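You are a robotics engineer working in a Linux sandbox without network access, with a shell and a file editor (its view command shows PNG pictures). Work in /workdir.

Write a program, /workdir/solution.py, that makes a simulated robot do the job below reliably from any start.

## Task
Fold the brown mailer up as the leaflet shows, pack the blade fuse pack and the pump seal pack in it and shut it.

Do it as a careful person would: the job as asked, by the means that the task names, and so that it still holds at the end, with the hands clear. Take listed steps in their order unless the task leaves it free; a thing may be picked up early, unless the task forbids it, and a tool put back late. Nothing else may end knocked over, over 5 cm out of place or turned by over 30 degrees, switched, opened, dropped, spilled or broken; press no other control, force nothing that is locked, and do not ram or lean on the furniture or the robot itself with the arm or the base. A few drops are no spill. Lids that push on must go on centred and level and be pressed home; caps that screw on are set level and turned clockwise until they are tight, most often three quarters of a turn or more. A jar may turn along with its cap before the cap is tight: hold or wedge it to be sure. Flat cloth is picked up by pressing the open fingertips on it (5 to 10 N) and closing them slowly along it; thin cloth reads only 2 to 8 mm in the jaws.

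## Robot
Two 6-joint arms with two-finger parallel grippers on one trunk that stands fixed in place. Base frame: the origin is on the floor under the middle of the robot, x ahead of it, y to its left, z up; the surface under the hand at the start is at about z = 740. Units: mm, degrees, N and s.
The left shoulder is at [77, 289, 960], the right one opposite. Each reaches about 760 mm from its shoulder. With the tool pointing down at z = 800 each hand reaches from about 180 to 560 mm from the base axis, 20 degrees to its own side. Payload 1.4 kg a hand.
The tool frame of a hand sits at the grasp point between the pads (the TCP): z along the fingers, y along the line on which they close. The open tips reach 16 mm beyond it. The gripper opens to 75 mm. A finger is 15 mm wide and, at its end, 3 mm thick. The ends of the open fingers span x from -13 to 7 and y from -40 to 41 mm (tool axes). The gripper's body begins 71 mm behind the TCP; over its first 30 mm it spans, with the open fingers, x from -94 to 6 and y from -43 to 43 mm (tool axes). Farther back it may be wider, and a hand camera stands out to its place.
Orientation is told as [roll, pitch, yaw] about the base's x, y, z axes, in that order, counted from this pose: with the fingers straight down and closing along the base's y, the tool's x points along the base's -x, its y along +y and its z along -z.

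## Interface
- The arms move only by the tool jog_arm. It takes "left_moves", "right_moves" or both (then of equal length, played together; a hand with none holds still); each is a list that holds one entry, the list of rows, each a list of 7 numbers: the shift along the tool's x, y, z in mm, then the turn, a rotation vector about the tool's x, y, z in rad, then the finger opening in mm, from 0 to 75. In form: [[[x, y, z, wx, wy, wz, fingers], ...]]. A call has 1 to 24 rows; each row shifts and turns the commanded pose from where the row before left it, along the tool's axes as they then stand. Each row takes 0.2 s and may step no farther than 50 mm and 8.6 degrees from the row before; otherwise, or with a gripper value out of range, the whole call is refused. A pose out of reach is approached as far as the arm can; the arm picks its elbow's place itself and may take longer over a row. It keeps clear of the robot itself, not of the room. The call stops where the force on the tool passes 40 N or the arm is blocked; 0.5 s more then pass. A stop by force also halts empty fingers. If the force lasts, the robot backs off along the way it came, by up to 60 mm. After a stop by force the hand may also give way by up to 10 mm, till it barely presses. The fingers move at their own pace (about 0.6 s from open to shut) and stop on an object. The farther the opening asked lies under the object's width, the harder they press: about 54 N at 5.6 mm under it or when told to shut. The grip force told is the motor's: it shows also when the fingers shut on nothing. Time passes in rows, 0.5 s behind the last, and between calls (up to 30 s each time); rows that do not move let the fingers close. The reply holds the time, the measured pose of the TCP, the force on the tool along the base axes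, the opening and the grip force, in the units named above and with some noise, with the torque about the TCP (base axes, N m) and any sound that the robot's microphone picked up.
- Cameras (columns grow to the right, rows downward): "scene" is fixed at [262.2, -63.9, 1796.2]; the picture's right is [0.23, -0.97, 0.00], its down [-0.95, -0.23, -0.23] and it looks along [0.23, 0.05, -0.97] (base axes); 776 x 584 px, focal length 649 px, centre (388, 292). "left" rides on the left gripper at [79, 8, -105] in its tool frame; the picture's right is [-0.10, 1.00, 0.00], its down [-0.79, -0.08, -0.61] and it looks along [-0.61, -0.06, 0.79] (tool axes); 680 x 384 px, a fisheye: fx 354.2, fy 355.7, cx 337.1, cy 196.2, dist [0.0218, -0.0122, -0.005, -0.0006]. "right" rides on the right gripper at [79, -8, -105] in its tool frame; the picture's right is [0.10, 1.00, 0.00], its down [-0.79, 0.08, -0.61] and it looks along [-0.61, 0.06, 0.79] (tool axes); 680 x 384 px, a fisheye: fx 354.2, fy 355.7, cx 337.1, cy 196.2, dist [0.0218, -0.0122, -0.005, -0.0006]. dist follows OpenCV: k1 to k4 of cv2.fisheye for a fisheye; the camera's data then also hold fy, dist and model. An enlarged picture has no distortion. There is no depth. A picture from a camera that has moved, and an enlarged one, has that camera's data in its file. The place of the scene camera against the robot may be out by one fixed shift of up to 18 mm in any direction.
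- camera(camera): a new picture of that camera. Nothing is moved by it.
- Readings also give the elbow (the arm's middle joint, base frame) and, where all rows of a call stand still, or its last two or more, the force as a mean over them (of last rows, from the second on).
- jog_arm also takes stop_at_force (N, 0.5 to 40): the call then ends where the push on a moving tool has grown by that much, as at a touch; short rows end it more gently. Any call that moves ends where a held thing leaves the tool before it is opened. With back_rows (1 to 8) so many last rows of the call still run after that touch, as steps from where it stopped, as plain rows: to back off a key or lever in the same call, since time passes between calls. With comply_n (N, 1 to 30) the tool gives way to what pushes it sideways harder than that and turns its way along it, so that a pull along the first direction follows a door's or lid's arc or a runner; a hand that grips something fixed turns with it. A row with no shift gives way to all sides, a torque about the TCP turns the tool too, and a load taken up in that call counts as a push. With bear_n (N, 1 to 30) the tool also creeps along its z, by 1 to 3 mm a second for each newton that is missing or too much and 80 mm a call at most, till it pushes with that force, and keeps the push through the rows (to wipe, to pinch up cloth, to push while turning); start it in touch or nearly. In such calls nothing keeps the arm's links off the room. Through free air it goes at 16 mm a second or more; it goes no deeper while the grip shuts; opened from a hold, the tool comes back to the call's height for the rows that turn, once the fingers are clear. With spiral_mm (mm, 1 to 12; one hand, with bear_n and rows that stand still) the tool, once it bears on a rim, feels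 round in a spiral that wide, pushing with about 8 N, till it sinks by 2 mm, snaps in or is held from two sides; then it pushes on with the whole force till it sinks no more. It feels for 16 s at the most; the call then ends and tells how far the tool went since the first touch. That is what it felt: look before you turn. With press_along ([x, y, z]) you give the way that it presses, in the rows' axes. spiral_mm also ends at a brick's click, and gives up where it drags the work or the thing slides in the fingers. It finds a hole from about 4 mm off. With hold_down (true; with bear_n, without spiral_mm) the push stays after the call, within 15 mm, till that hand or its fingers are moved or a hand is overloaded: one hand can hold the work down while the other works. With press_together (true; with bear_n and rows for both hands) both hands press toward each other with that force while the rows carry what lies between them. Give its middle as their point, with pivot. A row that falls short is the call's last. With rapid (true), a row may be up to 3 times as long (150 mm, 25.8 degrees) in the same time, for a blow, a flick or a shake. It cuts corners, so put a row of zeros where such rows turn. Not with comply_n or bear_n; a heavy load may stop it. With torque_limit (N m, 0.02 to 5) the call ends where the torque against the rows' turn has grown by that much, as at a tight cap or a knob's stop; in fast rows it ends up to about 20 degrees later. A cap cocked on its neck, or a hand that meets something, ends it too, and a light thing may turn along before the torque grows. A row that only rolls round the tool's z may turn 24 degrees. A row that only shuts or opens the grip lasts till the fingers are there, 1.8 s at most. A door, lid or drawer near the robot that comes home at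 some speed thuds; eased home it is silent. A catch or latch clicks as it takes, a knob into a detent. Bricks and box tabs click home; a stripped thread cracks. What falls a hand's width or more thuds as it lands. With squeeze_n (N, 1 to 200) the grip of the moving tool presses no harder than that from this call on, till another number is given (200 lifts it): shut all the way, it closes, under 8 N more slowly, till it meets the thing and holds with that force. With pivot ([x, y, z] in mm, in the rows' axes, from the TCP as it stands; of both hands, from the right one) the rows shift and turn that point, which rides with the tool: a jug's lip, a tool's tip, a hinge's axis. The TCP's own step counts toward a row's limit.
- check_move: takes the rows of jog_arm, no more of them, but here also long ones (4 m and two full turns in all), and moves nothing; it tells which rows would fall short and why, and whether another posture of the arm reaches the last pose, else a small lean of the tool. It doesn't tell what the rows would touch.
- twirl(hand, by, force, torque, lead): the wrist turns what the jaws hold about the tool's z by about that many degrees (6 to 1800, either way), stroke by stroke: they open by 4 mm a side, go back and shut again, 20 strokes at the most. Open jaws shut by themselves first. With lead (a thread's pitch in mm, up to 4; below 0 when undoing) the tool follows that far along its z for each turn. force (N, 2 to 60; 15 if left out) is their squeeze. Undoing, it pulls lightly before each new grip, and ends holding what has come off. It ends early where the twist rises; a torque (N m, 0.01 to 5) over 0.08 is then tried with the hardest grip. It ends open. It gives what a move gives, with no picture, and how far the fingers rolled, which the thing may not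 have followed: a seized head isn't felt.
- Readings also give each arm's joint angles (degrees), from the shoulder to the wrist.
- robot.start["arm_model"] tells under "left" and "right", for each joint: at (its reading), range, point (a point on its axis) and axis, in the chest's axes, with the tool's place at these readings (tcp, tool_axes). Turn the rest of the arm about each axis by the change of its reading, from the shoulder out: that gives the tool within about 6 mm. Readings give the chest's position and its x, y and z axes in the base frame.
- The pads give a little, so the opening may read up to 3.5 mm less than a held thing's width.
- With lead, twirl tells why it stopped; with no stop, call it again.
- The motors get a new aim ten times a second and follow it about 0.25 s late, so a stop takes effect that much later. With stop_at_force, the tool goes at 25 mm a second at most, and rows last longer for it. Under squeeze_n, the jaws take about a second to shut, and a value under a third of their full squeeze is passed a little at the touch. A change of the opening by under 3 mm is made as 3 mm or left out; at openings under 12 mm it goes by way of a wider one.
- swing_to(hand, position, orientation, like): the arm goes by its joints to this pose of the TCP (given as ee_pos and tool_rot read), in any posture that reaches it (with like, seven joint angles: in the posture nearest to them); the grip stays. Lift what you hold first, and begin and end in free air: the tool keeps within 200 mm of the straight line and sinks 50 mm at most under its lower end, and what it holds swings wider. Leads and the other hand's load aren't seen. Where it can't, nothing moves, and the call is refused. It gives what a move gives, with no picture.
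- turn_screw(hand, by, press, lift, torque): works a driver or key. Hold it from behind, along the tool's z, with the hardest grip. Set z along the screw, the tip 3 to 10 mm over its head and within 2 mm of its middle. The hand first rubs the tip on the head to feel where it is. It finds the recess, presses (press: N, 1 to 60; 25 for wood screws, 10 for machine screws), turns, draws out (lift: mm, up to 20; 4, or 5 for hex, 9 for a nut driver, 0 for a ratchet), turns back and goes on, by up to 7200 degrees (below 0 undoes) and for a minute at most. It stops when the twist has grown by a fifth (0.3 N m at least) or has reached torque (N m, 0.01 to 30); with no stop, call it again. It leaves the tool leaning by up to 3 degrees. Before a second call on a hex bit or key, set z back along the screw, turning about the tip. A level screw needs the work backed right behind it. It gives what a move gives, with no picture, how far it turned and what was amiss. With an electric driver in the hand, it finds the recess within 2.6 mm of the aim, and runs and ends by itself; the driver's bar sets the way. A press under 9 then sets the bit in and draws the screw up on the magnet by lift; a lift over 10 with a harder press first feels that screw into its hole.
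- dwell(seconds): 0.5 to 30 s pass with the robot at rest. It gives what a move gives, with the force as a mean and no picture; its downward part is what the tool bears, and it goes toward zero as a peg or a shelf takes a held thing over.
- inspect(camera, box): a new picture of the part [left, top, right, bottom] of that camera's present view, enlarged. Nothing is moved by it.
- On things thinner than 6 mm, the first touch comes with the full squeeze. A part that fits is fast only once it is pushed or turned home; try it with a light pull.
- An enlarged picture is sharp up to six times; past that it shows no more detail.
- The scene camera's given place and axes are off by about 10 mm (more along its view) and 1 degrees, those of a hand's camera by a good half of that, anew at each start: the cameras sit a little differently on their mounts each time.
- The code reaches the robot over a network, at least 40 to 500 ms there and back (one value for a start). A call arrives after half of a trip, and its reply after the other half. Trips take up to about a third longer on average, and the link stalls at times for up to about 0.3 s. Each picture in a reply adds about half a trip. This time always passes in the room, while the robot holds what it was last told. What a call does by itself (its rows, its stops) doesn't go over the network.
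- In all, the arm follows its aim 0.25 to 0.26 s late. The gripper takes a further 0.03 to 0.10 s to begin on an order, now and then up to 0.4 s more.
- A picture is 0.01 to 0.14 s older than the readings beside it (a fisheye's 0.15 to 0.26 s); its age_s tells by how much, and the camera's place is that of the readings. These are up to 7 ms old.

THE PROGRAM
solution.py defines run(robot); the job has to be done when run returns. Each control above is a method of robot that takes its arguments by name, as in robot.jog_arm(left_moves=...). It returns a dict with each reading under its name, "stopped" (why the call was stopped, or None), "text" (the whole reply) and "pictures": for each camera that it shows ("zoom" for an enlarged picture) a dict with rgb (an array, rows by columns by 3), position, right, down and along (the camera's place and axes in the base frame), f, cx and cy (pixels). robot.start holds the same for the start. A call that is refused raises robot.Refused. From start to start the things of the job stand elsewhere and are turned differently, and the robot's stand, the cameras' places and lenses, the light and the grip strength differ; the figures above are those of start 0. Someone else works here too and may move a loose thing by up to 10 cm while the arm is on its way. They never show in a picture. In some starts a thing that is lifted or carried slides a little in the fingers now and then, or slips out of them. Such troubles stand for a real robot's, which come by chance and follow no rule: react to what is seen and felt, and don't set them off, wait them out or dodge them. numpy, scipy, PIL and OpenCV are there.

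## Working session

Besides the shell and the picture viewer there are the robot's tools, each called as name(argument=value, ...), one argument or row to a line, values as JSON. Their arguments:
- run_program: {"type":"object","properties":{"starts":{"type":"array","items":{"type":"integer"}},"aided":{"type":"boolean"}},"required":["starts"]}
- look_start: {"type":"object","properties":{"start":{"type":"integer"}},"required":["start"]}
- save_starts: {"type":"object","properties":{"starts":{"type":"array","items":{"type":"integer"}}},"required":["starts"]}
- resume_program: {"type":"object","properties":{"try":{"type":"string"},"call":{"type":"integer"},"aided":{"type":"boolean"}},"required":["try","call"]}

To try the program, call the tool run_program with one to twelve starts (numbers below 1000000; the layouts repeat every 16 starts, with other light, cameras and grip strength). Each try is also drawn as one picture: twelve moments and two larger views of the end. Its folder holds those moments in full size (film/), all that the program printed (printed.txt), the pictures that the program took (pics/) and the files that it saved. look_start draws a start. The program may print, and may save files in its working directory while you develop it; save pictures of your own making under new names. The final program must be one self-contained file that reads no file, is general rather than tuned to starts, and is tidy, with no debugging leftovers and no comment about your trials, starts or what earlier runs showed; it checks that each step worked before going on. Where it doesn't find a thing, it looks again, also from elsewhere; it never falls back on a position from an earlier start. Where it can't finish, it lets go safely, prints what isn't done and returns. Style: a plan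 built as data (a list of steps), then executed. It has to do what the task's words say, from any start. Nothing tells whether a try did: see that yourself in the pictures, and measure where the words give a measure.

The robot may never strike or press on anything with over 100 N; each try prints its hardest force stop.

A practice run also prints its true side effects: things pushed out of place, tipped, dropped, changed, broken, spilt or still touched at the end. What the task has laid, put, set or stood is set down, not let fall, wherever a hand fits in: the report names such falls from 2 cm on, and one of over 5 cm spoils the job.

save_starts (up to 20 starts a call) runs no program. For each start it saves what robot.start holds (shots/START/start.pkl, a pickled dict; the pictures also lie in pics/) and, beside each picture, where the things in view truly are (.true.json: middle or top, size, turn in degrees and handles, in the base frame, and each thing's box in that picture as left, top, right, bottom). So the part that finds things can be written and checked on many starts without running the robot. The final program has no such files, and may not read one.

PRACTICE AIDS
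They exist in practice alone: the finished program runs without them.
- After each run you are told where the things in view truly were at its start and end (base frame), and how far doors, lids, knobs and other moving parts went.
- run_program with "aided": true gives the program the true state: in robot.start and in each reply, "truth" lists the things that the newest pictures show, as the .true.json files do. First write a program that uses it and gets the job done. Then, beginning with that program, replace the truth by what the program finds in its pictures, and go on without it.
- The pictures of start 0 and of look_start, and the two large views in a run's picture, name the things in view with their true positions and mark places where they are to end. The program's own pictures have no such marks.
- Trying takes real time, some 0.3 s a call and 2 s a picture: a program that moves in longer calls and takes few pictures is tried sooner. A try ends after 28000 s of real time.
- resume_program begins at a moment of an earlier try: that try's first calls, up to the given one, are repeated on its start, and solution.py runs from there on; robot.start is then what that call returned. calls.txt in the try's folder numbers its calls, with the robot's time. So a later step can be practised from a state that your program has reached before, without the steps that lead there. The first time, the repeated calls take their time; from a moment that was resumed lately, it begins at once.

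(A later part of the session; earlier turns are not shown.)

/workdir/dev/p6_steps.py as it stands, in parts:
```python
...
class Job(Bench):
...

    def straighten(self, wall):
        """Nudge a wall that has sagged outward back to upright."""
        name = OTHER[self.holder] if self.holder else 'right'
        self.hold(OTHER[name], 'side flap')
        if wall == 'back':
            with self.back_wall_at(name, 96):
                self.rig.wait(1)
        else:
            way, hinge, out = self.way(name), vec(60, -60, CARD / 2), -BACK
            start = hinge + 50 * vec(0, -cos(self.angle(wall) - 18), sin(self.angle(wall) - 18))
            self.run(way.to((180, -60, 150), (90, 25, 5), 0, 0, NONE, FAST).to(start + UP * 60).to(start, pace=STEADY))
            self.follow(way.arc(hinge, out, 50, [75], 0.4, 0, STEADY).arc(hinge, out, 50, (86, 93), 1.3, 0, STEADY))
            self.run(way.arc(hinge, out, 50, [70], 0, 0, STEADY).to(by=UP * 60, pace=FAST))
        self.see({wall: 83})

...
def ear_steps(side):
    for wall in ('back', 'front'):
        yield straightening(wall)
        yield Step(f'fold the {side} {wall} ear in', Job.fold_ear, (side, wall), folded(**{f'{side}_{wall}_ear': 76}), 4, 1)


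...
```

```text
truly, at the start (base frame, mm): brown mailer middle [311.0, -129.0, 741.0], turned -95.0 degrees; blade fuse pack middle [353.0, 301.0, 749.0], turned 80.0 degrees; brown mailer inside top [315.0, -129.0, 743.0], turned -95.0 degrees; pump seal pack middle [346.0, -446.0, 749.0], turned -57.0 degrees; brown mailer right back ear middle [387.0, -255.0, 741.0], turned to 0.0 degrees (shut 90.0, open 0.0); brown mailer right outer wall middle [300.0, -258.0, 741.0], turned to -0.0 degrees (shut 90.0, open 0.0); brown mailer right wall top middle [297.0, -293.0, 741.0], turned to 0.0 degrees (shut 90.0, open 0.0); brown mailer right inner wall middle [295.0, -327.0, 741.0], turned to 0.0 degrees (shut 90.0, open 0.0); brown mailer right lid wing middle [476.0, -253.0, 741.0], turned to 0.0 degrees (shut 90.0, open 0.0); brown mailer left wall top middle [325.0, 36.0, 741.0], turned to 0.0 degrees (shut 90.0, open 0.0); brown mailer left front ear middle [235.0, -2.0, 741.0], turned to -0.0 degrees (shut 90.0, open 0.0); brown mailer left outer wall middle [322.0, 1.0, 741.0], turned to -0.0 degrees (shut 90.0, open 0.0); brown mailer left inner wall middle [328.0, 70.0, 741.0], turned to 0.0 degrees (shut 90.0, open 0.0); brown mailer back wall middle [399.0, -136.0, 741.0], turned to -0.0 degrees (shut 90.0, open 0.0); brown mailer right front ear middle [215.0, -241.0, 741.0], turned to -0.0 degrees (shut 90.0, open 0.0); brown mailer lid middle [485.0, -143.0, 741.0], turned to -0.0 degrees (shut 90.0, open 0.0)
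truly, at the end (base frame, mm): brown mailer middle [380.0, -46.0, 741.0], turned -91.0 degrees; blade fuse pack middle [467.0, 387.0, 749.0], turned 1.0 degrees; brown mailer inside top [384.0, -46.0, 743.0], turned -91.0 degrees; pump seal pack middle [346.0, -446.0, 749.0], turned -57.0 degrees; brown mailer right lid wing middle [422.0, -157.0, 858.0], turned to 1.1 degrees (shut 90.0, open 0.0); brown mailer tuck flap middle [406.0, -46.0, 939.0], turned to 0.0 degrees (shut 90.0, open 0.0); brown mailer right wall top middle [379.0, -141.0, 805.0], turned to 89.1 degrees (shut 90.0, open 0.0); brown mailer left inner wall middle [382.0, 131.0, 805.0], turned to 0.8 degrees (shut 90.0, open 0.0); brown mailer right outer wall middle [379.0, -145.0, 773.0], turned to 89.6 degrees (shut 90.0, open 0.0); brown mailer right inner wall middle [379.0, -138.0, 774.0], turned to 90.3 degrees (shut 90.0, open 0.0); brown mailer left lid wing middle [426.0, 64.0, 859.0], turned to -1.4 degrees (shut 90.0, open 0.0); brown mailer lid middle [424.0, -47.0, 858.0], turned to 11.1 degrees (shut 90.0, open 0.0); brown mailer left wall top middle [382.0, 104.0, 783.0], turned to 0.8 degrees (shut 90.0, open 0.0); brown mailer front wall middle [324.0, -45.0, 773.0], turned to 90.6 degrees (shut 90.0, open 0.0); brown mailer left outer wall middle [382.0, 77.0, 761.0], turned to 38.4 degrees (shut 90.0, open 0.0); brown mailer left front ear middle [350.0, 49.0, 771.0], turned to 89.8 degrees (shut 90.0, open 0.0)
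truly, parts that move: brown mailer right back ear turns from 90 (shut) to 0 (open) degrees: 0 at the start, -9.5 to 153 on the way, 89.5 at the end; brown mailer right outer wall turns from 90 (shut) to 0 (open) degrees: -0 at the start, -0 to 90.5 on the way, 89.6 at the end; brown mailer right wall top turns from 90 (shut) to 0 (open) degrees: 0 at the start, -0.3 to 94.9 on the way, 89.1 at the end; brown mailer right inner wall turns from 90 (shut) to 0 (open) degrees: 0 at the start, 0 to 107.5 on the way, 90.3 at the end; brown mailer right lid wing turns from 90 (shut) to 0 (open) degrees: 0 at the start, 0 to 9.2 on the way, 1.1 at the end; brown mailer left wall top turns from 90 (shut) to 0 (open) degrees: 0 at the start, -8.3 to 8.1 on the way, 0.8 at the end; brown mailer left front ear turns from 90 (shut) to 0 (open) degrees: -0 at the start, -11.8 to 150.8 on the way, 89.8 at the end; brown mailer left outer wall turns from 90 (shut) to 0 (open) degrees: -0 at the start, -0.3 to 76 on the way, 38.4 at the end
Stopped: could not roll the left side wall in.
FAILED 22 roll the left side wall in call 536 | ['', 'oL=15(38) tL=23(1) iL=30(1)']
steps 0 1 3 3 4 6 7 8 10 9 12 11 14 13 16 15 18 19 20 21 22 22 22 22 22 22  t=1032
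```

```bash
cd /workdir; for s in 27 21; do echo == $s; sed -n '/^21 lift the left/,$p' runs/083_start$s/log.txt | cut -c1-170 | head -58; done
```

```text
== 27
21 lift the left side call 389 t=753
      .390 hold r[54 -58 48] e[2 -1 -1] p[0 0 0] g34 |  | 381 4 -93
      .392 hold r[54 -60 44] e[1 -4 -3] p[0  0 -19] g3 | F=89 | 383 4 -94
   #394 375,13,-92 d-8,9,2 q310/313 v2
      .395 catch l[237 -5  0] e[1 1 1] p[-0 0 0] g50 |  | 383 4 -94
      .396 catch l[231 -4  0] e[1 2 2] p[-3 -0 0] g50 |  | 383 4 -94
      .397 catch l[230 -4  1] e[1 2 2] p[-6 -0 0] g50 |  | 383 4 -94
      .398 catch l[229 -5  1] e[-1 -0 0] p[-3.3 -0  0 ] g50 |  | 383 4 -94
      .399 catch l[229 -5  2] e[-1 -0 -1] p[-3.3 -0 -0 ] g50 |  | 383 4 -94
      .400 catch l[229 -4  7] e[-1 0 1] p[-3.3 -0 -0 ] g50 | oL=2 | 383 4 -94
      .401 catch l[230 -4 14] e[0 0 0] p[-3.3 -0 -0.1] g50 | oL=4 tL=2 iL=2 | 383 4 -94
      .402 catch l[229 -4  7] e[-1 0 -1] p[-3.3 -0 -0.1] g50 | oL=1 | 383 4 -94
      .403 catch l[241 -8  8] e[1 -3 0] p[-0 0 0] g50 |  | 383 4 -94
      .404 catch l[238 -5  0] e[2 1 1] p[-0 0 0] g50 |  | 383 4 -94
      .405 catch l[230 -4  1] e[0 2 2] p[-3 -0 0] g50 |  | 383 4 -94
      .406 catch l[230 -4  0] e[1 2 2] p[-6 -0 0] g50 |  | 383 4 -94
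      .407 catch l[229 -5  1] e[-2 -0 1] p[-3.3 -0  0 ] g50 |  | 383 4 -94
      .408 catch l[228 -4  4] e[-2 0 0] p[-3.3 0 -0 ] g50 |  | 383 4 -94
      .409 lift_side l[226 -7  9] e[-4 -2 2] p[-3.5 0 -0.1] g50 | oL=4 | 383 4 -94
      .410 lift_side l[159 -5 100] e[-1 -1 1] p[-0.8 0  0.4] g50 | oL=53 tL=9 iL=8 | 383 4 -94
      .411 lift_side l[251  3 114] e[2 8 4] p[-0 0 0] g50 | tL=1 iL=1 | 383 4 -94
      .412 see l[227 -43 238] e[-1 -0 5] p[-0 0 0] g50 |  | 383 4 -94
   #414 374,13,-92 d-9,9,1 q313/322 v2 oL=20
22 roll the left side wall in call 414 t=798
      .416 raise_side l[171 -22 84] e[2 0 -2] p[-0.4 0  0.3] g75 | oL=49 tL=5 iL=4 | 383 4 -93
      .417 raise_side l[150 -22 100] e[-0 -0 1] p[-0.7 0  0.4] g75 | oL=62 | 383 4 -93
      .418 raise_side l[141 -17 103] e[16 5 -5] p[-0.8 0  0.1] g74 | oL=69 tL=0 iL=-1 | 386 1 -95
      .419 raise_side l[128 -8 102] e[26 14 -9] p[-2.2 -0.4 0.4] g74 | oL=76 tL=-8 iL=-8 wL=-4 | 390 -7 -97
      .420 roll_side l[121  4 102] e[38 26 -7] p[-2.1 -0 -0.6] g74 | oL=68 tL=2 iL=1 wL=-14 | 394 -15 -100
      .421 roll_side l[128  4 92] e[7 -1 -10] p[-0 0 -2] g75 | oL=66 wL=-1 | 394 -15 -100
      .422 let_go r[63 -55 46] e[-1 2 4] p[0 0 0] g3 |  | 388 -10 -95
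      .424 let_go r[169 -61 135] e[-1 9 5] p[0 0 0] g36 | oL=42 B=91 | 390 -67 -92
      .424 roll_side l[128 -1 92] e[7 -5 -9] p[-0 0 -2] g75 |  | 390 -67 -92
      .425 roll_side l[113  1 174] e[-7 2 2] p[-0 0 0] g75 |  | 390 -68 -92
      .426 see l[230 -42 237] e[1 -0 4] p[-0 0 0] g75 r[232 -26 231] e[1 -1 -2] p[0 0 0] g36 |  | 390 -68 -92
   #430 384,-58,-90 d-6,10,2 q498/522 v3 L98 B=90 oL=32 tL=3 iL=4(1)
22 roll the left side wall in call 430 t=824
      .431 hold r[54 -59 47] e[2 -2 -2] p[0 0 0] g36 | oL=35 | 390 -68 -92
      .433 hold r[55 -60 47] e[2 -1 1] p[0 0 0] g3 |  | 374 -12 -92
      .434 hold r[58 -64 46] e[3 -4 -1] p[0  0 -19] g3 |  | 373 -13 -91 tilt1
   #436 365,-5,-90 d-8,8,1 tilt1 q259/282 v2
      .438 raise_side l[170 -21 85] e[1 1 -0] p[-0.4 0  0.3] g75 | oL=52 | 373 -14 -91 tilt1
      .439 raise_side l[149 -23 102] e[-0 -1 3] p[-0.7 0  0.4] g75 | oL=64 | 373 -14 -91 tilt1
      .440 raise_side l[137 -17 103] e[12 5 -5] p[-0.7 0.1 -0.1] g74 | oL=69 tL=-0 iL=-2 | 375 -20 -93
      .441 raise_side l[123 -9 102] e[21 13 -9] p[-1.8 -0.4 0.2] g74 | oL=76 tL=-8 iL=-10 | 377 -31 -95
      .442 roll_side l[116  1 102] e[32 23 -7] p[-2.1 0 -0.6] g74 | oL=67 tL=2 iL=2 | 381 -39 -97
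      .443 roll_side l[123 -0 90] e[7 -1 -11] p[-0 0 -2] g75 | oL=64 | 381 -39 -97
      .444 let_go r[75 -57 47] e[5 0 1] p[0 0 0] g3 | oL=62 | 375 -36 -93 tilt1
      .446 let_go r[172 -62 135] e[2 8 5] p[0 0 0] g36 | oL=52 | 376 -57 -91 tilt2
      .446 roll_side l[122 -3 90] e[7 -4 -12] p[-0 0 -2] g75 |  | 376 -57 -91 tilt2
      .447 roll_side l[108 -1 171] e[-6 2 1] p[-0 0 0] g75 | oL=47 | 375 -62 -91 tilt16
      .448 see l[230 -33 239] e[0 1 6] p[-0 0 0] g75 r[232 -35 230] e[2 -1 -3] p[0 0 0] g36 | oL=35 tL=1 | 374 -68 -91
   #452 368,-59,-90 d-6,9,1 q485/525 v3 L61 oL=29(35) tL=4(1) iL=7(1)
22 roll the left side wall in call 452 t=873
      .453 hold r[53 -59 47] e[1 -3 -2] p[0 0 0] g36 |  | 374 -68 -91
      .455 hold r[53 -59 47] e[0 1 1] p[0 0 0] g3 |  | 375 -10 -92
      .456 hold r[53 -60 47] e[-1 -0 -0] p[0  0 -19] g3 |  | 375 -10 -92
   #458 367,-1,-90 d-8,9,2 q237/264 v2
== 21
21 lift the left side call 394 t=842
      .395 hold r[52 -59 48] e[-0 -2 -1] p[0 0 0] g34 |  | 365 19 -91
      .397 hold r[53 -60 47] e[2 -2 -2] p[0  0 -19] g3 | F=89 | 366 19 -91
   #399 373,14,-92 d7,-5,-1 q193/205 v2 tk=-5(0)
      .400 catch l[236 -4  0] e[0 2 1] p[-0 0 0] g50 |  | 366 19 -91
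      .401 catch l[229 -3  1] e[-1 3 2] p[-3 -0 0] g50 |  | 366 19 -91
      .402 catch l[228 -4  1] e[-1 2 2] p[-6 -0 0] g50 |  | 366 19 -91
      .403 catch l[227 -5  1] e[-1 -1 0] p[-3.3 0  0 ] g50 |  | 366 19 -91
      .404 catch l[227 -4  2] e[-1 -0 -1] p[-3.3 -0 -0 ] g50 |  | 366 19 -91
      .405 catch l[227 -4  7] e[-1 -0 0] p[-3.3 -0 -0 ] g50 | oL=2 | 366 19 -91
      .406 catch l[228 -4 13] e[0 -0 -1] p[-3.3 0 -0.1] g50 | tL=2 iL=2 | 366 19 -91
      .407 catch l[227 -4  6] e[-1 -0 -1] p[-3.3 -0 -0.1] g50 | oL=1 | 366 19 -91
      .408 catch l[238 -6  6] e[1 -2 -1] p[-0 0 0] g50 |  | 366 19 -91
      .409 catch l[236 -5  1] e[0 1 2] p[-0 0 0] g50 |  | 366 19 -91
      .410 catch l[235 -5  1] e[5 1 2] p[-3 -0 0] g50 |  | 366 19 -91
      .411 catch l[228 -5  1] e[-2 1 2] p[-6 -0 0] g50 |  | 366 19 -91
      .412 catch l[226 -5  1] e[-1 -0 1] p[-3.3 0  0 ] g50 |  | 366 19 -91
      .413 catch l[228 -5  4] e[0 0 -0] p[-3.3 0 -0 ] g50 | oL=2 | 366 19 -91
      .414 lift_side l[221 -5  9] e[-6 -0 1] p[-3.5 -0 -0.1] g50 | oL=5 | 366 19 -91
      .415 lift_side l[158 -6 97] e[-0 -1 0] p[-0.8 -0  0.4] g50 | oL=52 tL=9 iL=8 | 366 19 -91
      .416 lift_side l[248  4 111] e[2 9 2] p[-0 0 0] g50 | tL=1 iL=1 | 366 19 -91
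      .417 see l[230 -40 238] e[1 2 5] p[-0 0 0] g50 |  | 366 19 -91
   #419 373,13,-92 d7,-6,-1 q196/204 v2 L57 tk=-5(0) oL=20
22 roll the left side wall in call 419 t=892
      .421 raise_side l[170 -21 84] e[1 1 -1] p[-0.4 -0  0.3] g74 | oL=48 tL=5 iL=4 | 366 19 -91
      .422 raise_side l[150 -22 100] e[-0 -0 1] p[-0.7 0  0.4] g74 | oL=61 | 366 19 -91
      .423 raise_side l[142 -13 103] e[17 9 -5] p[-0.8 0  0.1] g74 | oL=64 | 370 16 -94
      .424 raise_side l[128 -3 102] e[26 19 -10] p[-2.3 -0.8 0.4] g74 | oL=76 tL=-8 iL=-8 wL=-6 | 374 7 -96
      .425 roll_side l[86 -12 109] e[3 10 1] p[-2.1 -0 -0.6] g74 | oL=90 tL=5 iL=3 wL=-9 | 375 5 -97
      .426 roll_side l[85 -12 110] e[15 10 7] p[-2.1 -0.9 -1.3] g74 |  | 375 6 -97
      .427 roll_side l[86 -7 93] e[28 15 -0] p[-2.6 -1.4 -2.3] g74 | eFL=96 tL=9 iL=-2 eBL=96 | 375 6 -97
      .428 roll_side l[92 -11 83] e[7 -3 -10] p[-0 0 -2] g74 | eFL=92 tL=4 iL=2 eBL=94 | 375 6 -97
      .429 let_go r[59 -55 48] e[-1 1 4] p[0 0 0] g3 | tL=2 | 370 10 -93
      .431 let_go r[169 -62 133] e[-1 8 3] p[0 0 0] g36 | oL=53 | 375 -60 -88
      .431 roll_side l[93 -15 82] e[8 -8 -11] p[-0 0 -2] g74 |  | 375 -60 -88
      .432 roll_side l[79 -12 163] e[-6 3 1] p[-0 0 0] g74 | lid=10 | 375 -63 -87
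      .433 see l[229 -43 236] e[0 -1 3] p[-0 0 0] g74 r[231 -25 231] e[0 1 -2] p[0 0 0] g36 |  | 375 -63 -87
   #436 382,-68,-88 d7,-5,-1 q318/346 v3 L96 wL=-9 oL=43 tL=7(1) iL=9(1)
22 roll the left side wall in call 436 t=921
      .437 hold r[52 -59 47] e[0 -2 -2] p[0 0 0] g36 |  | 375 -63 -87
      .439 hold r[52 -59 47] e[0 -0 0] p[0 0 0] g3 |  | 359 5 -89
      .440 hold r[53 -62 46] e[1 -3 -1] p[0  0 -19] g3 |  | 359 5 -90 tilt1
   #442 366,-2,-90 d7,-7,-0 tilt1 q147/157 v2
      .444 raise_side l[168 -21 85] e[-1 1 -1] p[-0.4 0  0.3] g75 |  | 359 4 -90 tilt1
      .445 raise_side l[148 -23 102] e[-2 -1 4] p[-0.7 0  0.4] g75 | oL=66 | 359 4 -90 tilt1
      .446 raise_side l[125 -23 110] e[-0 -1 2] p[-0.6 0 -0.2] g75 | oL=78 | 359 4 -90 tilt1
      .447 raise_side l[102 -22 111] e[0 -0 0] p[-0.6 0.1 -0.5] g75 | oL=89 | 359 4 -90 tilt1
      .448 roll_side l[92 -16 112] e[9 6 3] p[-2.1 0 -0.6] g74 | tL=5 | 361 0 -91
      .449 roll_side l[84 -10 112] e[14 12 9] p[-2.6 -0.6 -1.5] g74 |  | 364 -8 -93
      .450 roll_side l[73  2 113] e[15 24 20] p[-2.8 -1.2 -2.5] g74 | tL=6 | 371 -20 -96
      .451 roll_side l[75  4 112] e[2 2 -1] p[-0 0 -2] g75 |  | 371 -20 -96
      .452 let_go r[70 -51 44] e[2 3 1] p[0 0 0] g3 | iL=6 | 371 -20 -94
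      .454 let_go r[170 -61 132] e[0 9 2] p[0 0 0] g36 | lid=8 | 371 -20 -94
      .454 roll_side l[74  1 112] e[1 -2 -1] p[-0 0 -2] g75 |  | 371 -20 -94
      .455 roll_side l[57  5 195] e[-9 5 4] p[-0 0 0] g75 | tL=1 iL=1 lid=10 | 353 -99 -96
      .456 see l[230 -34 236] e[0 0 3] p[-0 0 0] g75 r[231 -36 231] e[1 -2 -2] p[0 0 0] g36 |  | 353 -99 -96
   #459 360,-105,-96 d7,-6,-0 q313/331 v3 L73 oL=47 tL=3 iL=3
22 roll the left side wall in call 459 t=968
```

```bash
cd /workdir; for s in 16 17 18 20 21 24 25 27 28 29 30; do echo == $s; grep -v '^      \.\|!!' runs/083_start$s/log.txt | sed -n '/^7 fold/,/^23 /p' | cut -c1-150 | sed 's/ call .*//; s/^   #[0-9]* [^ ]* [^ ]* [^ ]* v[0-9]//' | tr '\n' ';' | sed 's/fold the //g; s/ the / /g; s/ wall//g; s/straighten/str/g'; echo; done
```

```text
== 16
7 back up;; B=89(84) lid=3(12);8 front up; F=86 B=81 lid=8(12) eBL=-4(-1);10 right back ear in; L17 B=74 eBR=92;9 str back; B=84;12 right front ear in; L12 F=78 B=80(84) lid=17(12) eFR=85;11 str front; F=86 B=79(84) lid=19(12);14 left back ear in; lid=14; eBL=0; L28 B=70 eBL=90;13 str back; B=84;16 left front ear in; L22 F=78 tk=-5 eFL=83(86);15 str front; F=86;18 lift right side; tk=-6(0); tk=-7(0); L34 tk=-7(0) oR=21;19 roll right side in;  >>#393 heard: click, click; L32 tk=-8(-0) oR=87 tR=77(81) iR=100;20 lock right side; tk=-8(-0) eFR=90 oR=90 tR=90(93) iR=90(86);21 lift left side; tk=-8(-0); L44 tk=-7(-0) oL=20;22 roll left side in; L86 F=92 tk=-0 oL=28 tL=6(1) iL=9(1);22 roll left side in; iL=8(1);  >>#476 stopped in row 7 (left hand): held thing left tool; commanded pose is now measured one;  >>#482 stopped in row 5 (left hand): held thing left tool; commanded pose is now measured one;  >>#487 heard: click, click; L23 eFL=83(90) oL=88 tL=79 iL=100;23 lock left side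;
== 17
7 back up; eFR=0 eBR=-1; B=88(84) lid=7(13);8 front up; L52 F=83 B=80;10 right back ear in; L19 B=72 lid=12 eBR=96;9 str back; B=84;12 right front ear in; L15 F=77 eFR=90;11 str front; L60 F=83;14 left back ear in;;; L30 B=73 eBL=92;13 str back; B=83;16 left front ear in; L21 F=78 eFL=88(90);15 str front; L65 F=84;18 lift right side;; F=88; L29 oR=20;19 roll right side in;  >>#369 heard: click, click; L23 oR=88 tR=75(88) iR=99;20 lock right side; B=88 eBR=90 oR=90 tR=90 iR=90;21 lift left side;; L72 oL=22;22 roll left side in;  >>#430 stopped in row 1 (left hand): held thing left tool; commanded pose is now measured one;  >>#433 stopped in row 6 (left hand): held thing left tool; commanded pose is now measured one;  >>#440 heard: click, click; L21 wL=-6(-9) oL=90 tL=76(80) iL=102(99);23 lock left side;
== 18
7 back up;; B=89(84) lid=5(13);8 front up; L59 F=85 B=82 lid=9(13);10 right back ear in; L18 B=75 eFR=-0 eBR=88;9 str back; B=83 lid=14;12 right front ear in; L15 F=77 eFR=91;11 str front; L60 F=83;14 left back ear in;;; L31 B=73 eBL=85;13 str back; B=83;16 left front ear in; L26 F=77 eFL=85(88);15 str front; L76 F=83;18 lift right side;; F=88; L26 oR=23;19 roll right side in;  >>#364 heard: click, click; L0 oR=88 tR=77(84) iR=100; L22 B=87 lid=9 oR=89 tR=78(84) iR=99(96);20 lock right side; oR=90 tR=90 iR=90;21 lift left side;; L77 oL=21;22 roll left side in;  >>#433 heard: click, click; L37 oL=90 tL=75(85) iL=103(95);23 lock left side;
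== 20
7 back up;; B=87(84) lid=8(12) eFL=-0;8 front up;  >>#198 right forearm leant on something, up to 7 N;  >>#199 right forearm leant on something, up to 6 N;  >>#200 right forearm leant on something, up to 6 N; L65 F=81 B=78;9 str back; B=84;10 right back ear in; L22 B=71 eBR=95;9 str back; B=83 lid=12;12 right front ear in; L20 F=75 eFR=88(90);11 str front; L65 F=81;14 left back ear in;;; L28 B=71 eBL=91;13 str back; B=84;16 left front ear in; L20 F=76 eFL=89;15 str front; L87 F=81;18 lift right side;; F=89; L25 oR=22;19 roll right side in;  >>#378 stopped in row 6 (right hand): held thing left tool; commanded pose is now measured one;  >>#388 heard: click, click; L14 oR=89 tR=77(80) iR=101;20 lock right side; eBR=90 oR=90 tR=90 iR=90;21 lift left side;; L85 oL=21;22 roll left side in;  >>#447 stopped in row 5 (left hand): held thing left tool; commanded pose is now measured one;  >>#455 heard: click, click; L39 B=89 oL=90 tL=77(83) iL=101(96);23 lock left side;
== 21
7 back up;; B=92(84) lid=1(13);8 front up; F=86 B=84(80) lid=5(13);10 right back ear in; L24 B=76 lid=10(13) eBR=90;9 str back; B=85;12 right front ear in; L18 F=78 eFR=91;11 str front; F=86;14 left back ear in;;; L25 B=72 eBL=94;13 str back; B=85;16 left front ear in; L24 F=78 eFL=90;15 str front; F=85;18 lift right side; tk=-4(0); F=91; L36 oR=21;19 roll right side in;  >>#373 stopped in row 6 (right hand): held thing left tool; commanded pose is now measured one;  >>#380 heard: click, click; L12 tk=-6(0) oR=90 tR=77(80) iR=100;20 lock right side; tk=-5(0) oR=90 tR=90 iR=90;21 lift left side; tk=-5(0); L57 tk=-5(0) oL=20;22 roll left side in; L96 wL=-9 oL=43 tL=7(1) iL=9(1);22 roll left side in;   #442 366,-2,-90 d7,-7,-0 tilt1 q147/157 v2; L73 oL=47 tL=3 iL=3;22 roll left side in;; L87 oL=44 tL=6(1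) iL=8(1);22 roll left side in;   #489 364,-0,-90 d7,-6,-0 tilt1 q175/197 v2 iL=7(1); L90 oL=43 tL=7(1) iL=11(1);22 roll left side in; tk=-5(0) oL=40(50) iL=13(1); L91 tk=4(0) oL=43(51) tL=7(1) iL=9(1);22 roll left side in; oL=44(50) iL=9(1); L89 oL=44(51) tL=7(1) iL=10(1);FAILED 22 roll left side in;
== 24
7 back up;; B=87(84) lid=8(13) eBL=-6(-1) wL=-4(0);8 front up; L93 F=86 B=79;10 right back ear in; L21 B=69 lid=13 eBR=98;9 str back; B=83;12 right front ear in; L9 F=78 eFR=92;11 str front; L92 F=86 oL=-4(-0);14 left back ear in;; eBL=-1 wL=-0; L26 B=72 eBL=90;13 str back; B=84;16 left front ear in; L20 F=78 eFL=84;15 str front; L89 F=86;18 lift right side;;; L41 oR=19;19 roll right side in;  >>#370 stopped in row 6 (right hand): held thing left tool; commanded pose is now measured one;  >>#379 heard: click, click; L22 oR=88 tR=75(86) iR=102;20 lock right side; eBR=90 oR=90 tR=90 iR=90;21 lift left side;; L42 B=88 oL=21;22 roll left side in; wL=-5 oL=43 tL=6(1) iL=9(1);22 roll left side in; oL=43(48) iL=8(1);   #462 BAD 369,-0,-90 d66,-173,50 tilt41 q103/354 v3 oL=43(72) tL=6 iL=8(6);   #467 BAD 369,-0,-90 d-21,-230,75 tilt35 q55/484 v5 oL=43(81) tL=6 iL=8;   #472 BAD 369,-0,-90 d85,-237,71 tilt38 q68/646 v7 oL=43(90) tL=6(17) iL=8(13);FAILED 22 roll left side in;
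== 25
7 back up;; B=93(84) lid=2(13);8 front up; F=86 B=83(80) lid=5(13);10 right back ear in; L25 B=75 lid=10(13) eBR=96;9 str back; B=84;12 right front ear in; L22 F=77 lid=14 eFR=89(93);11 str front; F=85;14 left back ear in;; tk=-4(0);;; L16 B=71 eBL=92 eFR=93;13 str back; B=84;16 left front ear in; L22 F=77 eFL=86(89);15 str front; F=86;18 lift right side;; F=91; L15 oR=21;19 roll right side in;  >>#420 stopped in row 7 (right hand): held thing left tool; commanded pose is now measured one;  >>#427 heard: click, click; L29 oR=89 tR=77(80) iR=100;20 lock right side; eBR=90 oR=90 tR=90 iR=90;21 lift left side; tk=-6(-0); L29 tk=-7(-0) oL=21;22 roll left side in;  >>#486 stopped in row 6 (left hand): held thing left tool; commanded pose is now measured one;  >>#494 heard: click, click; L16 B=89 lid=8 tk=-7(-0) wL=-7 oL=89 tL=75(85) iL=102;23 lock left side;
== 27
7 back up;; B=90(84) lid=5(14);8 front up; L61 F=82(84) B=83(79) lid=6(13);10 right back ear in; L14 B=73(70) lid=7(13) eBR=100;9 str back; B=87(84);12 right front ear in; L2 F=75 eFR=85; L24 F=78 lid=14 eFR=85;11 str front; L66 F=83(85);14 left back ear in;;; L21 B=75 eBL=91;13 str back; B=84;16 left front ear in; L27 F=75 eFL=88(92);15 str front; L95 F=83;18 lift right side;; F=88(90); L41 oR=20;19 roll right side in;  >>#367 stopped in row 6 (right hand): held thing left tool; commanded pose is now measured one;  >>#375 heard: click, click; L11 oR=89 tR=75(81) iR=102(98);20 lock right side; tk=-4(0) eFR=90 eBR=90 oR=90 tR=90 iR=90;21 lift left side;; oL=20;22 roll left side in; L98 B=90 oL=32 tL=3 iL=4(1);22 roll left side in;   #436 365,-5,-90 d-8,8,1 tilt1 q259/282 v2; L61 oL=29(35) tL=4(1) iL=7(1);22 roll left side in;; L80 oL=32(36) tL=3(1) iL=4(1);22 roll left side in;; L61 oL=32(37) tL=3(1) iL=6(1);22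 roll left side in;; L27 oL=30(38) tL=6(1) iL=10(1);22 roll left side in; iL=8(1); L85 oL=34(38) tL=3(1) iL=4(1);FAILED 22 roll left side in;
== 28
7 back up;; B=89(84) lid=3(13) eBL=-4(-1);8 front up;  >>#195 right forearm leant on something, up to 6 N; L98 F=86 B=81 lid=8(12);10 right back ear in; L17 B=74 eBR=87;9 str back; B=84 lid=12;12 right front ear in; L18 F=78 eFR=90;11 str front; F=86;14 left back ear in;;; L27 B=72 eBL=91;13 str back; B=84;16 left front ear in; L23 F=78 eFL=88;15 str front; L93 F=86;18 lift right side;;; L34 oR=20;19 roll right side in;  >>#369 heard: click, click; L15 oR=88 tR=76(81) iR=101(98);20 lock right side; oR=90 tR=90 iR=90;21 lift left side;; L58 oL=20;22 roll left side in;  >>#428 stopped in row 6 (left hand): held thing left tool; commanded pose is now measured one;  >>#435 heard: click, click; L21 F=91 oL=90 tL=78 iL=100;23 lock left side;
== 29
7 back up;; B=87(84) lid=7(13);8 front up;  >>#196 right forearm leant on something, up to 5 N; L57 F=85 B=79;10 right back ear in; L22 B=74 lid=12 eBR=88;9 str back; B=83;12 right front ear in; L22 F=77 eFR=90(93);11 str front; L59 F=83;14 left back ear in;;; L28 B=70 eBL=93;13 str back; B=83;16 left front ear in; L20 F=78 eFL=89;15 str front; L64 F=85;18 lift right side;;; L41 oR=21;19 roll right side in;  >>#368 stopped in row 6 (right hand): held thing left tool; commanded pose is now measured one;  >>#374 heard: click, click; L21 oR=88 tR=75(83) iR=101;20 lock right side; oR=90 tR=90 iR=90;21 lift left side;; L66 oL=20;22 roll left side in; L89 F=90 B=91 tk=5(0) oL=30 tL=4(1) iL=7(1);22 roll left side in;; oL=32(36) tL=4(1) iL=5(1);22 roll left side in;; L78 oL=31(36) tL=4(1) iL=8(1);22 roll left side in;; L95 oL=33(37) tL=4(1) iL=6(1);22 roll left side in;; L97 oL=33(38) tL=4(1) iL=6(1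);22 roll left side in;; L94 oL=33(38) tL=4(1) iL=6(1);FAILED 22 roll left side in;
== 30
7 back up; eFR=-0; B=88(84) lid=6(13);8 front up; L82 F=83 B=81(79);10 right back ear in; L23 B=76 eBR=93;9 str back; B=85 lid=12;12 right front ear in; L11 F=75(78) eFR=90(92);11 str front; L74 F=83;14 left back ear in;;; L29 B=71 eBL=93;13 str back; B=84;16 left front ear in; L21 F=75(78) eFL=86(90);15 str front; L75 F=83;18 lift right side;; F=88; L30 oR=21;19 roll right side in;  >>#363 stopped in row 7 (right hand): held thing left tool; commanded pose is now measured one;  >>#371 heard: click, click; L12 oR=89 tR=75(85) iR=99;20 lock right side; oR=90 tR=90 iR=90;21 lift left side;; L91 oL=21;22 roll left side in; B=90 tk=-4(0) oL=30 tL=5(1) iL=5(1);22 roll left side in;; oL=31(35) tL=4(1) iL=5(1);22 roll left side in;; L76 oL=33 tL=4(1) iL=7(1);22 roll left side in;; L4 oL=-3(38) tL=32(1) iL=42(1); oL=29(38) tL=7(1) iL=10(1);22 roll left side in; oL=31(38) iL=9(1); oL=35(38) tL=4(1) iL=2;22 roll left side in;; L13 oL=15(38) tL=23(1) iL=30(1);FAILED 22 roll left side in;
```

```bash
cd /workdir; ls dev; wc -l dev/p*.py; cat dev/mk.sh; diff bak/dev_077/p6_steps.py dev/p6_steps.py | head -200
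```

```text
arm.py
build.sh
clr.py
core.py
dbg.py
ed.py
exp.py
fake.py
flatfit.py
kin.py
mk.sh
model.py
mont.py
old1
p1_geom.py
p2_arm.py
p3_mailer.py
p4_vision.py
p4b_see.py
p5_base.py
p6_steps.py
t_lib.py
t_old.py
t_reg.py
t_search.py
t_see.py
t_set.py
tm.py
xs.py
   63 dev/p1_geom.py
  307 dev/p2_arm.py
   79 dev/p3_mailer.py
  104 dev/p4_vision.py
  263 dev/p4b_see.py
  313 dev/p5_base.py
  635 dev/p6_steps.py
 1764 total
#!/bin/bash
# mk.sh LAST LOUD [checkpoint.pkl [FIRST]]   (development build)
cd /workdir; cat dev/p[0-9]*_*.py dev/dbg.py > solution.py; echo "LAST=$1; LOUD=$2; FIRST=${4:-0}" >> solution.py
if [ -n "$3" ]; then echo "STATE='$(base64 -w0 $3)'" >> solution.py; python3 -c "import pickle;print('call',pickle.load(open('$3','rb'))['n'])"; else echo "STATE=None" >> solution.py; fi
python3 -m py_compile solution.py
10a11,12
> CLAMP = (    # inward lean of the tool, its push outward and down, and its squeeze, while it works a side wall's tabs in
>     (2, 0, 4, 6), (2, 0, 8, 40), (9, 2.5, 12, 40), (15, 4.5, 12, 40), (21, 5.5, 12, 40), (27, 5.5, 12, 40))
215,216c217,219
<     def push_back_wall(self, name, top, seconds):
<         """Push the back wall forward by the lid's wing."""
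---
>     @contextmanager
>     def back_wall_at(self, name, top):
>         """Keep the back wall pushed forward to this angle, by the lid's wing."""
230,234c233,234
<         if seconds:
<             self.run(way)
<             self.rig.wait(seconds)
<         else:
<             self.follow(way, 0.8)
---
>         self.follow(way, 0.8)
>         yield
241c241,242
<         self.push_back_wall('right', 150, SET_TIME)
---
>         with self.back_wall_at('right', 157):
>             self.rig.wait(SET_TIME)
296c297,298
<             self.push_back_wall(name, 94, 0)
---
>             with self.back_wall_at(name, 96):
>                 self.rig.wait(1)
330,337c332,338
<         for k, angle in enumerate(np.linspace(start, 90, 5)):
<             tip = base + sum(length * vec(cos(angle + more), 0, sin(angle + more))
<                              for length, more in ((63, 0), (6.8, curl * 0.43), (44, curl)))
<             if not k:
<                 self.run(way.to(tip + UP * 55, (0, 18, forward), 75, 1, NONE, FAST).to(tip + UP * 4, pace=STEADY))
<             way.to(tip, (0, 18 - 2 * k, forward), push=(-0.4 * k, 0, -2.2), pace=GENTLE)
<         self.follow(way)
<         return curl
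---
>         base += 3 * RIGHT
>         foot = base + 52 * vec(cos(start - 10), 0, sin(start - 10))
>         self.run(way.to(foot + (25, 0, 65), (0, 48, forward), 75, -1, NONE, FAST).to(foot + (20, 0, 15)).to(foot, pace=STEADY))
>         self.follow(way.arc(base, RIGHT, 52, np.linspace(start, 90, 5), 1.5, 0, GENTLE,
>                             lambda angle: (0, min(48, 115 - angle), forward)))
>         self.run(way.to(lean=(0, 10, forward), gap=60))
>         return 100
369c370
<             start = min(self.raise_side(way, v, forward), 125)
---
>             start = self.raise_side(way, v, forward)
380c381
<             self.rig.grip(name, 0, 20)
---
>             self.rig.grip(name, 0, 6)
382c383
<             for lean, outward, down in ((22, 1, 7), (26, 2, 10), (30, 2.6, 12), (34, 2.8, 12), (38, 3, 12)):
---
>             for lean, outward, down, squeeze in CLAMP * 3:
384,385c385,387
<                     self.run(way.to(top + astride(lean), (0, -lean, forward), push=(outward, 0, -down), pace=SLOW).to())
<             self.rig.relax(name)
---
>                     way.to(top + astride(lean, 26), (0, -lean, forward), push=(outward, 0, -down), pace=SLOW)
>                     self.run(way.to(), squeeze_n=squeeze)
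>             self.rig.move({name: [way.hand.here()]}, squeeze_n=5)
398c400
<         way = self.way(name).to((94.5, -5, 90), (80, -2, 11), 44, 0, NONE, FAST)
---
>         way = self.way(name).to((130, -35, 110), (90, 0, 17), 34, 0, NONE, FAST).to((94.5, -8, 90))
459c461
<             lean, stiff = lid + lid_moment / 14, 162 if start < 50 else 162 * np.clip((tuck - start) / 60, 0, 1)
---
>             lean, stiff = lid + lid_moment / 14, 172 if start < 50 else 172 * np.clip((tuck - start) / 60, 0, 1)
476c478
<         self.follow(way)
---
>         self.follow(way, 3.5, 3)
481c483,484
<         self.see({'tuck': 62})
---
>         self.let_go()
>         self.see({'lid': self.angle('lid') + 3, 'tuck': 72})
485,486d487
<         self.let_go()
<         self.see()
604c605
<     Step('fold the tuck flap', Job.fold_tuck, (), folded(tuck=57), 4),
---
>     Step('fold the tuck flap', Job.fold_tuck, (), folded(tuck=68), 4),
```

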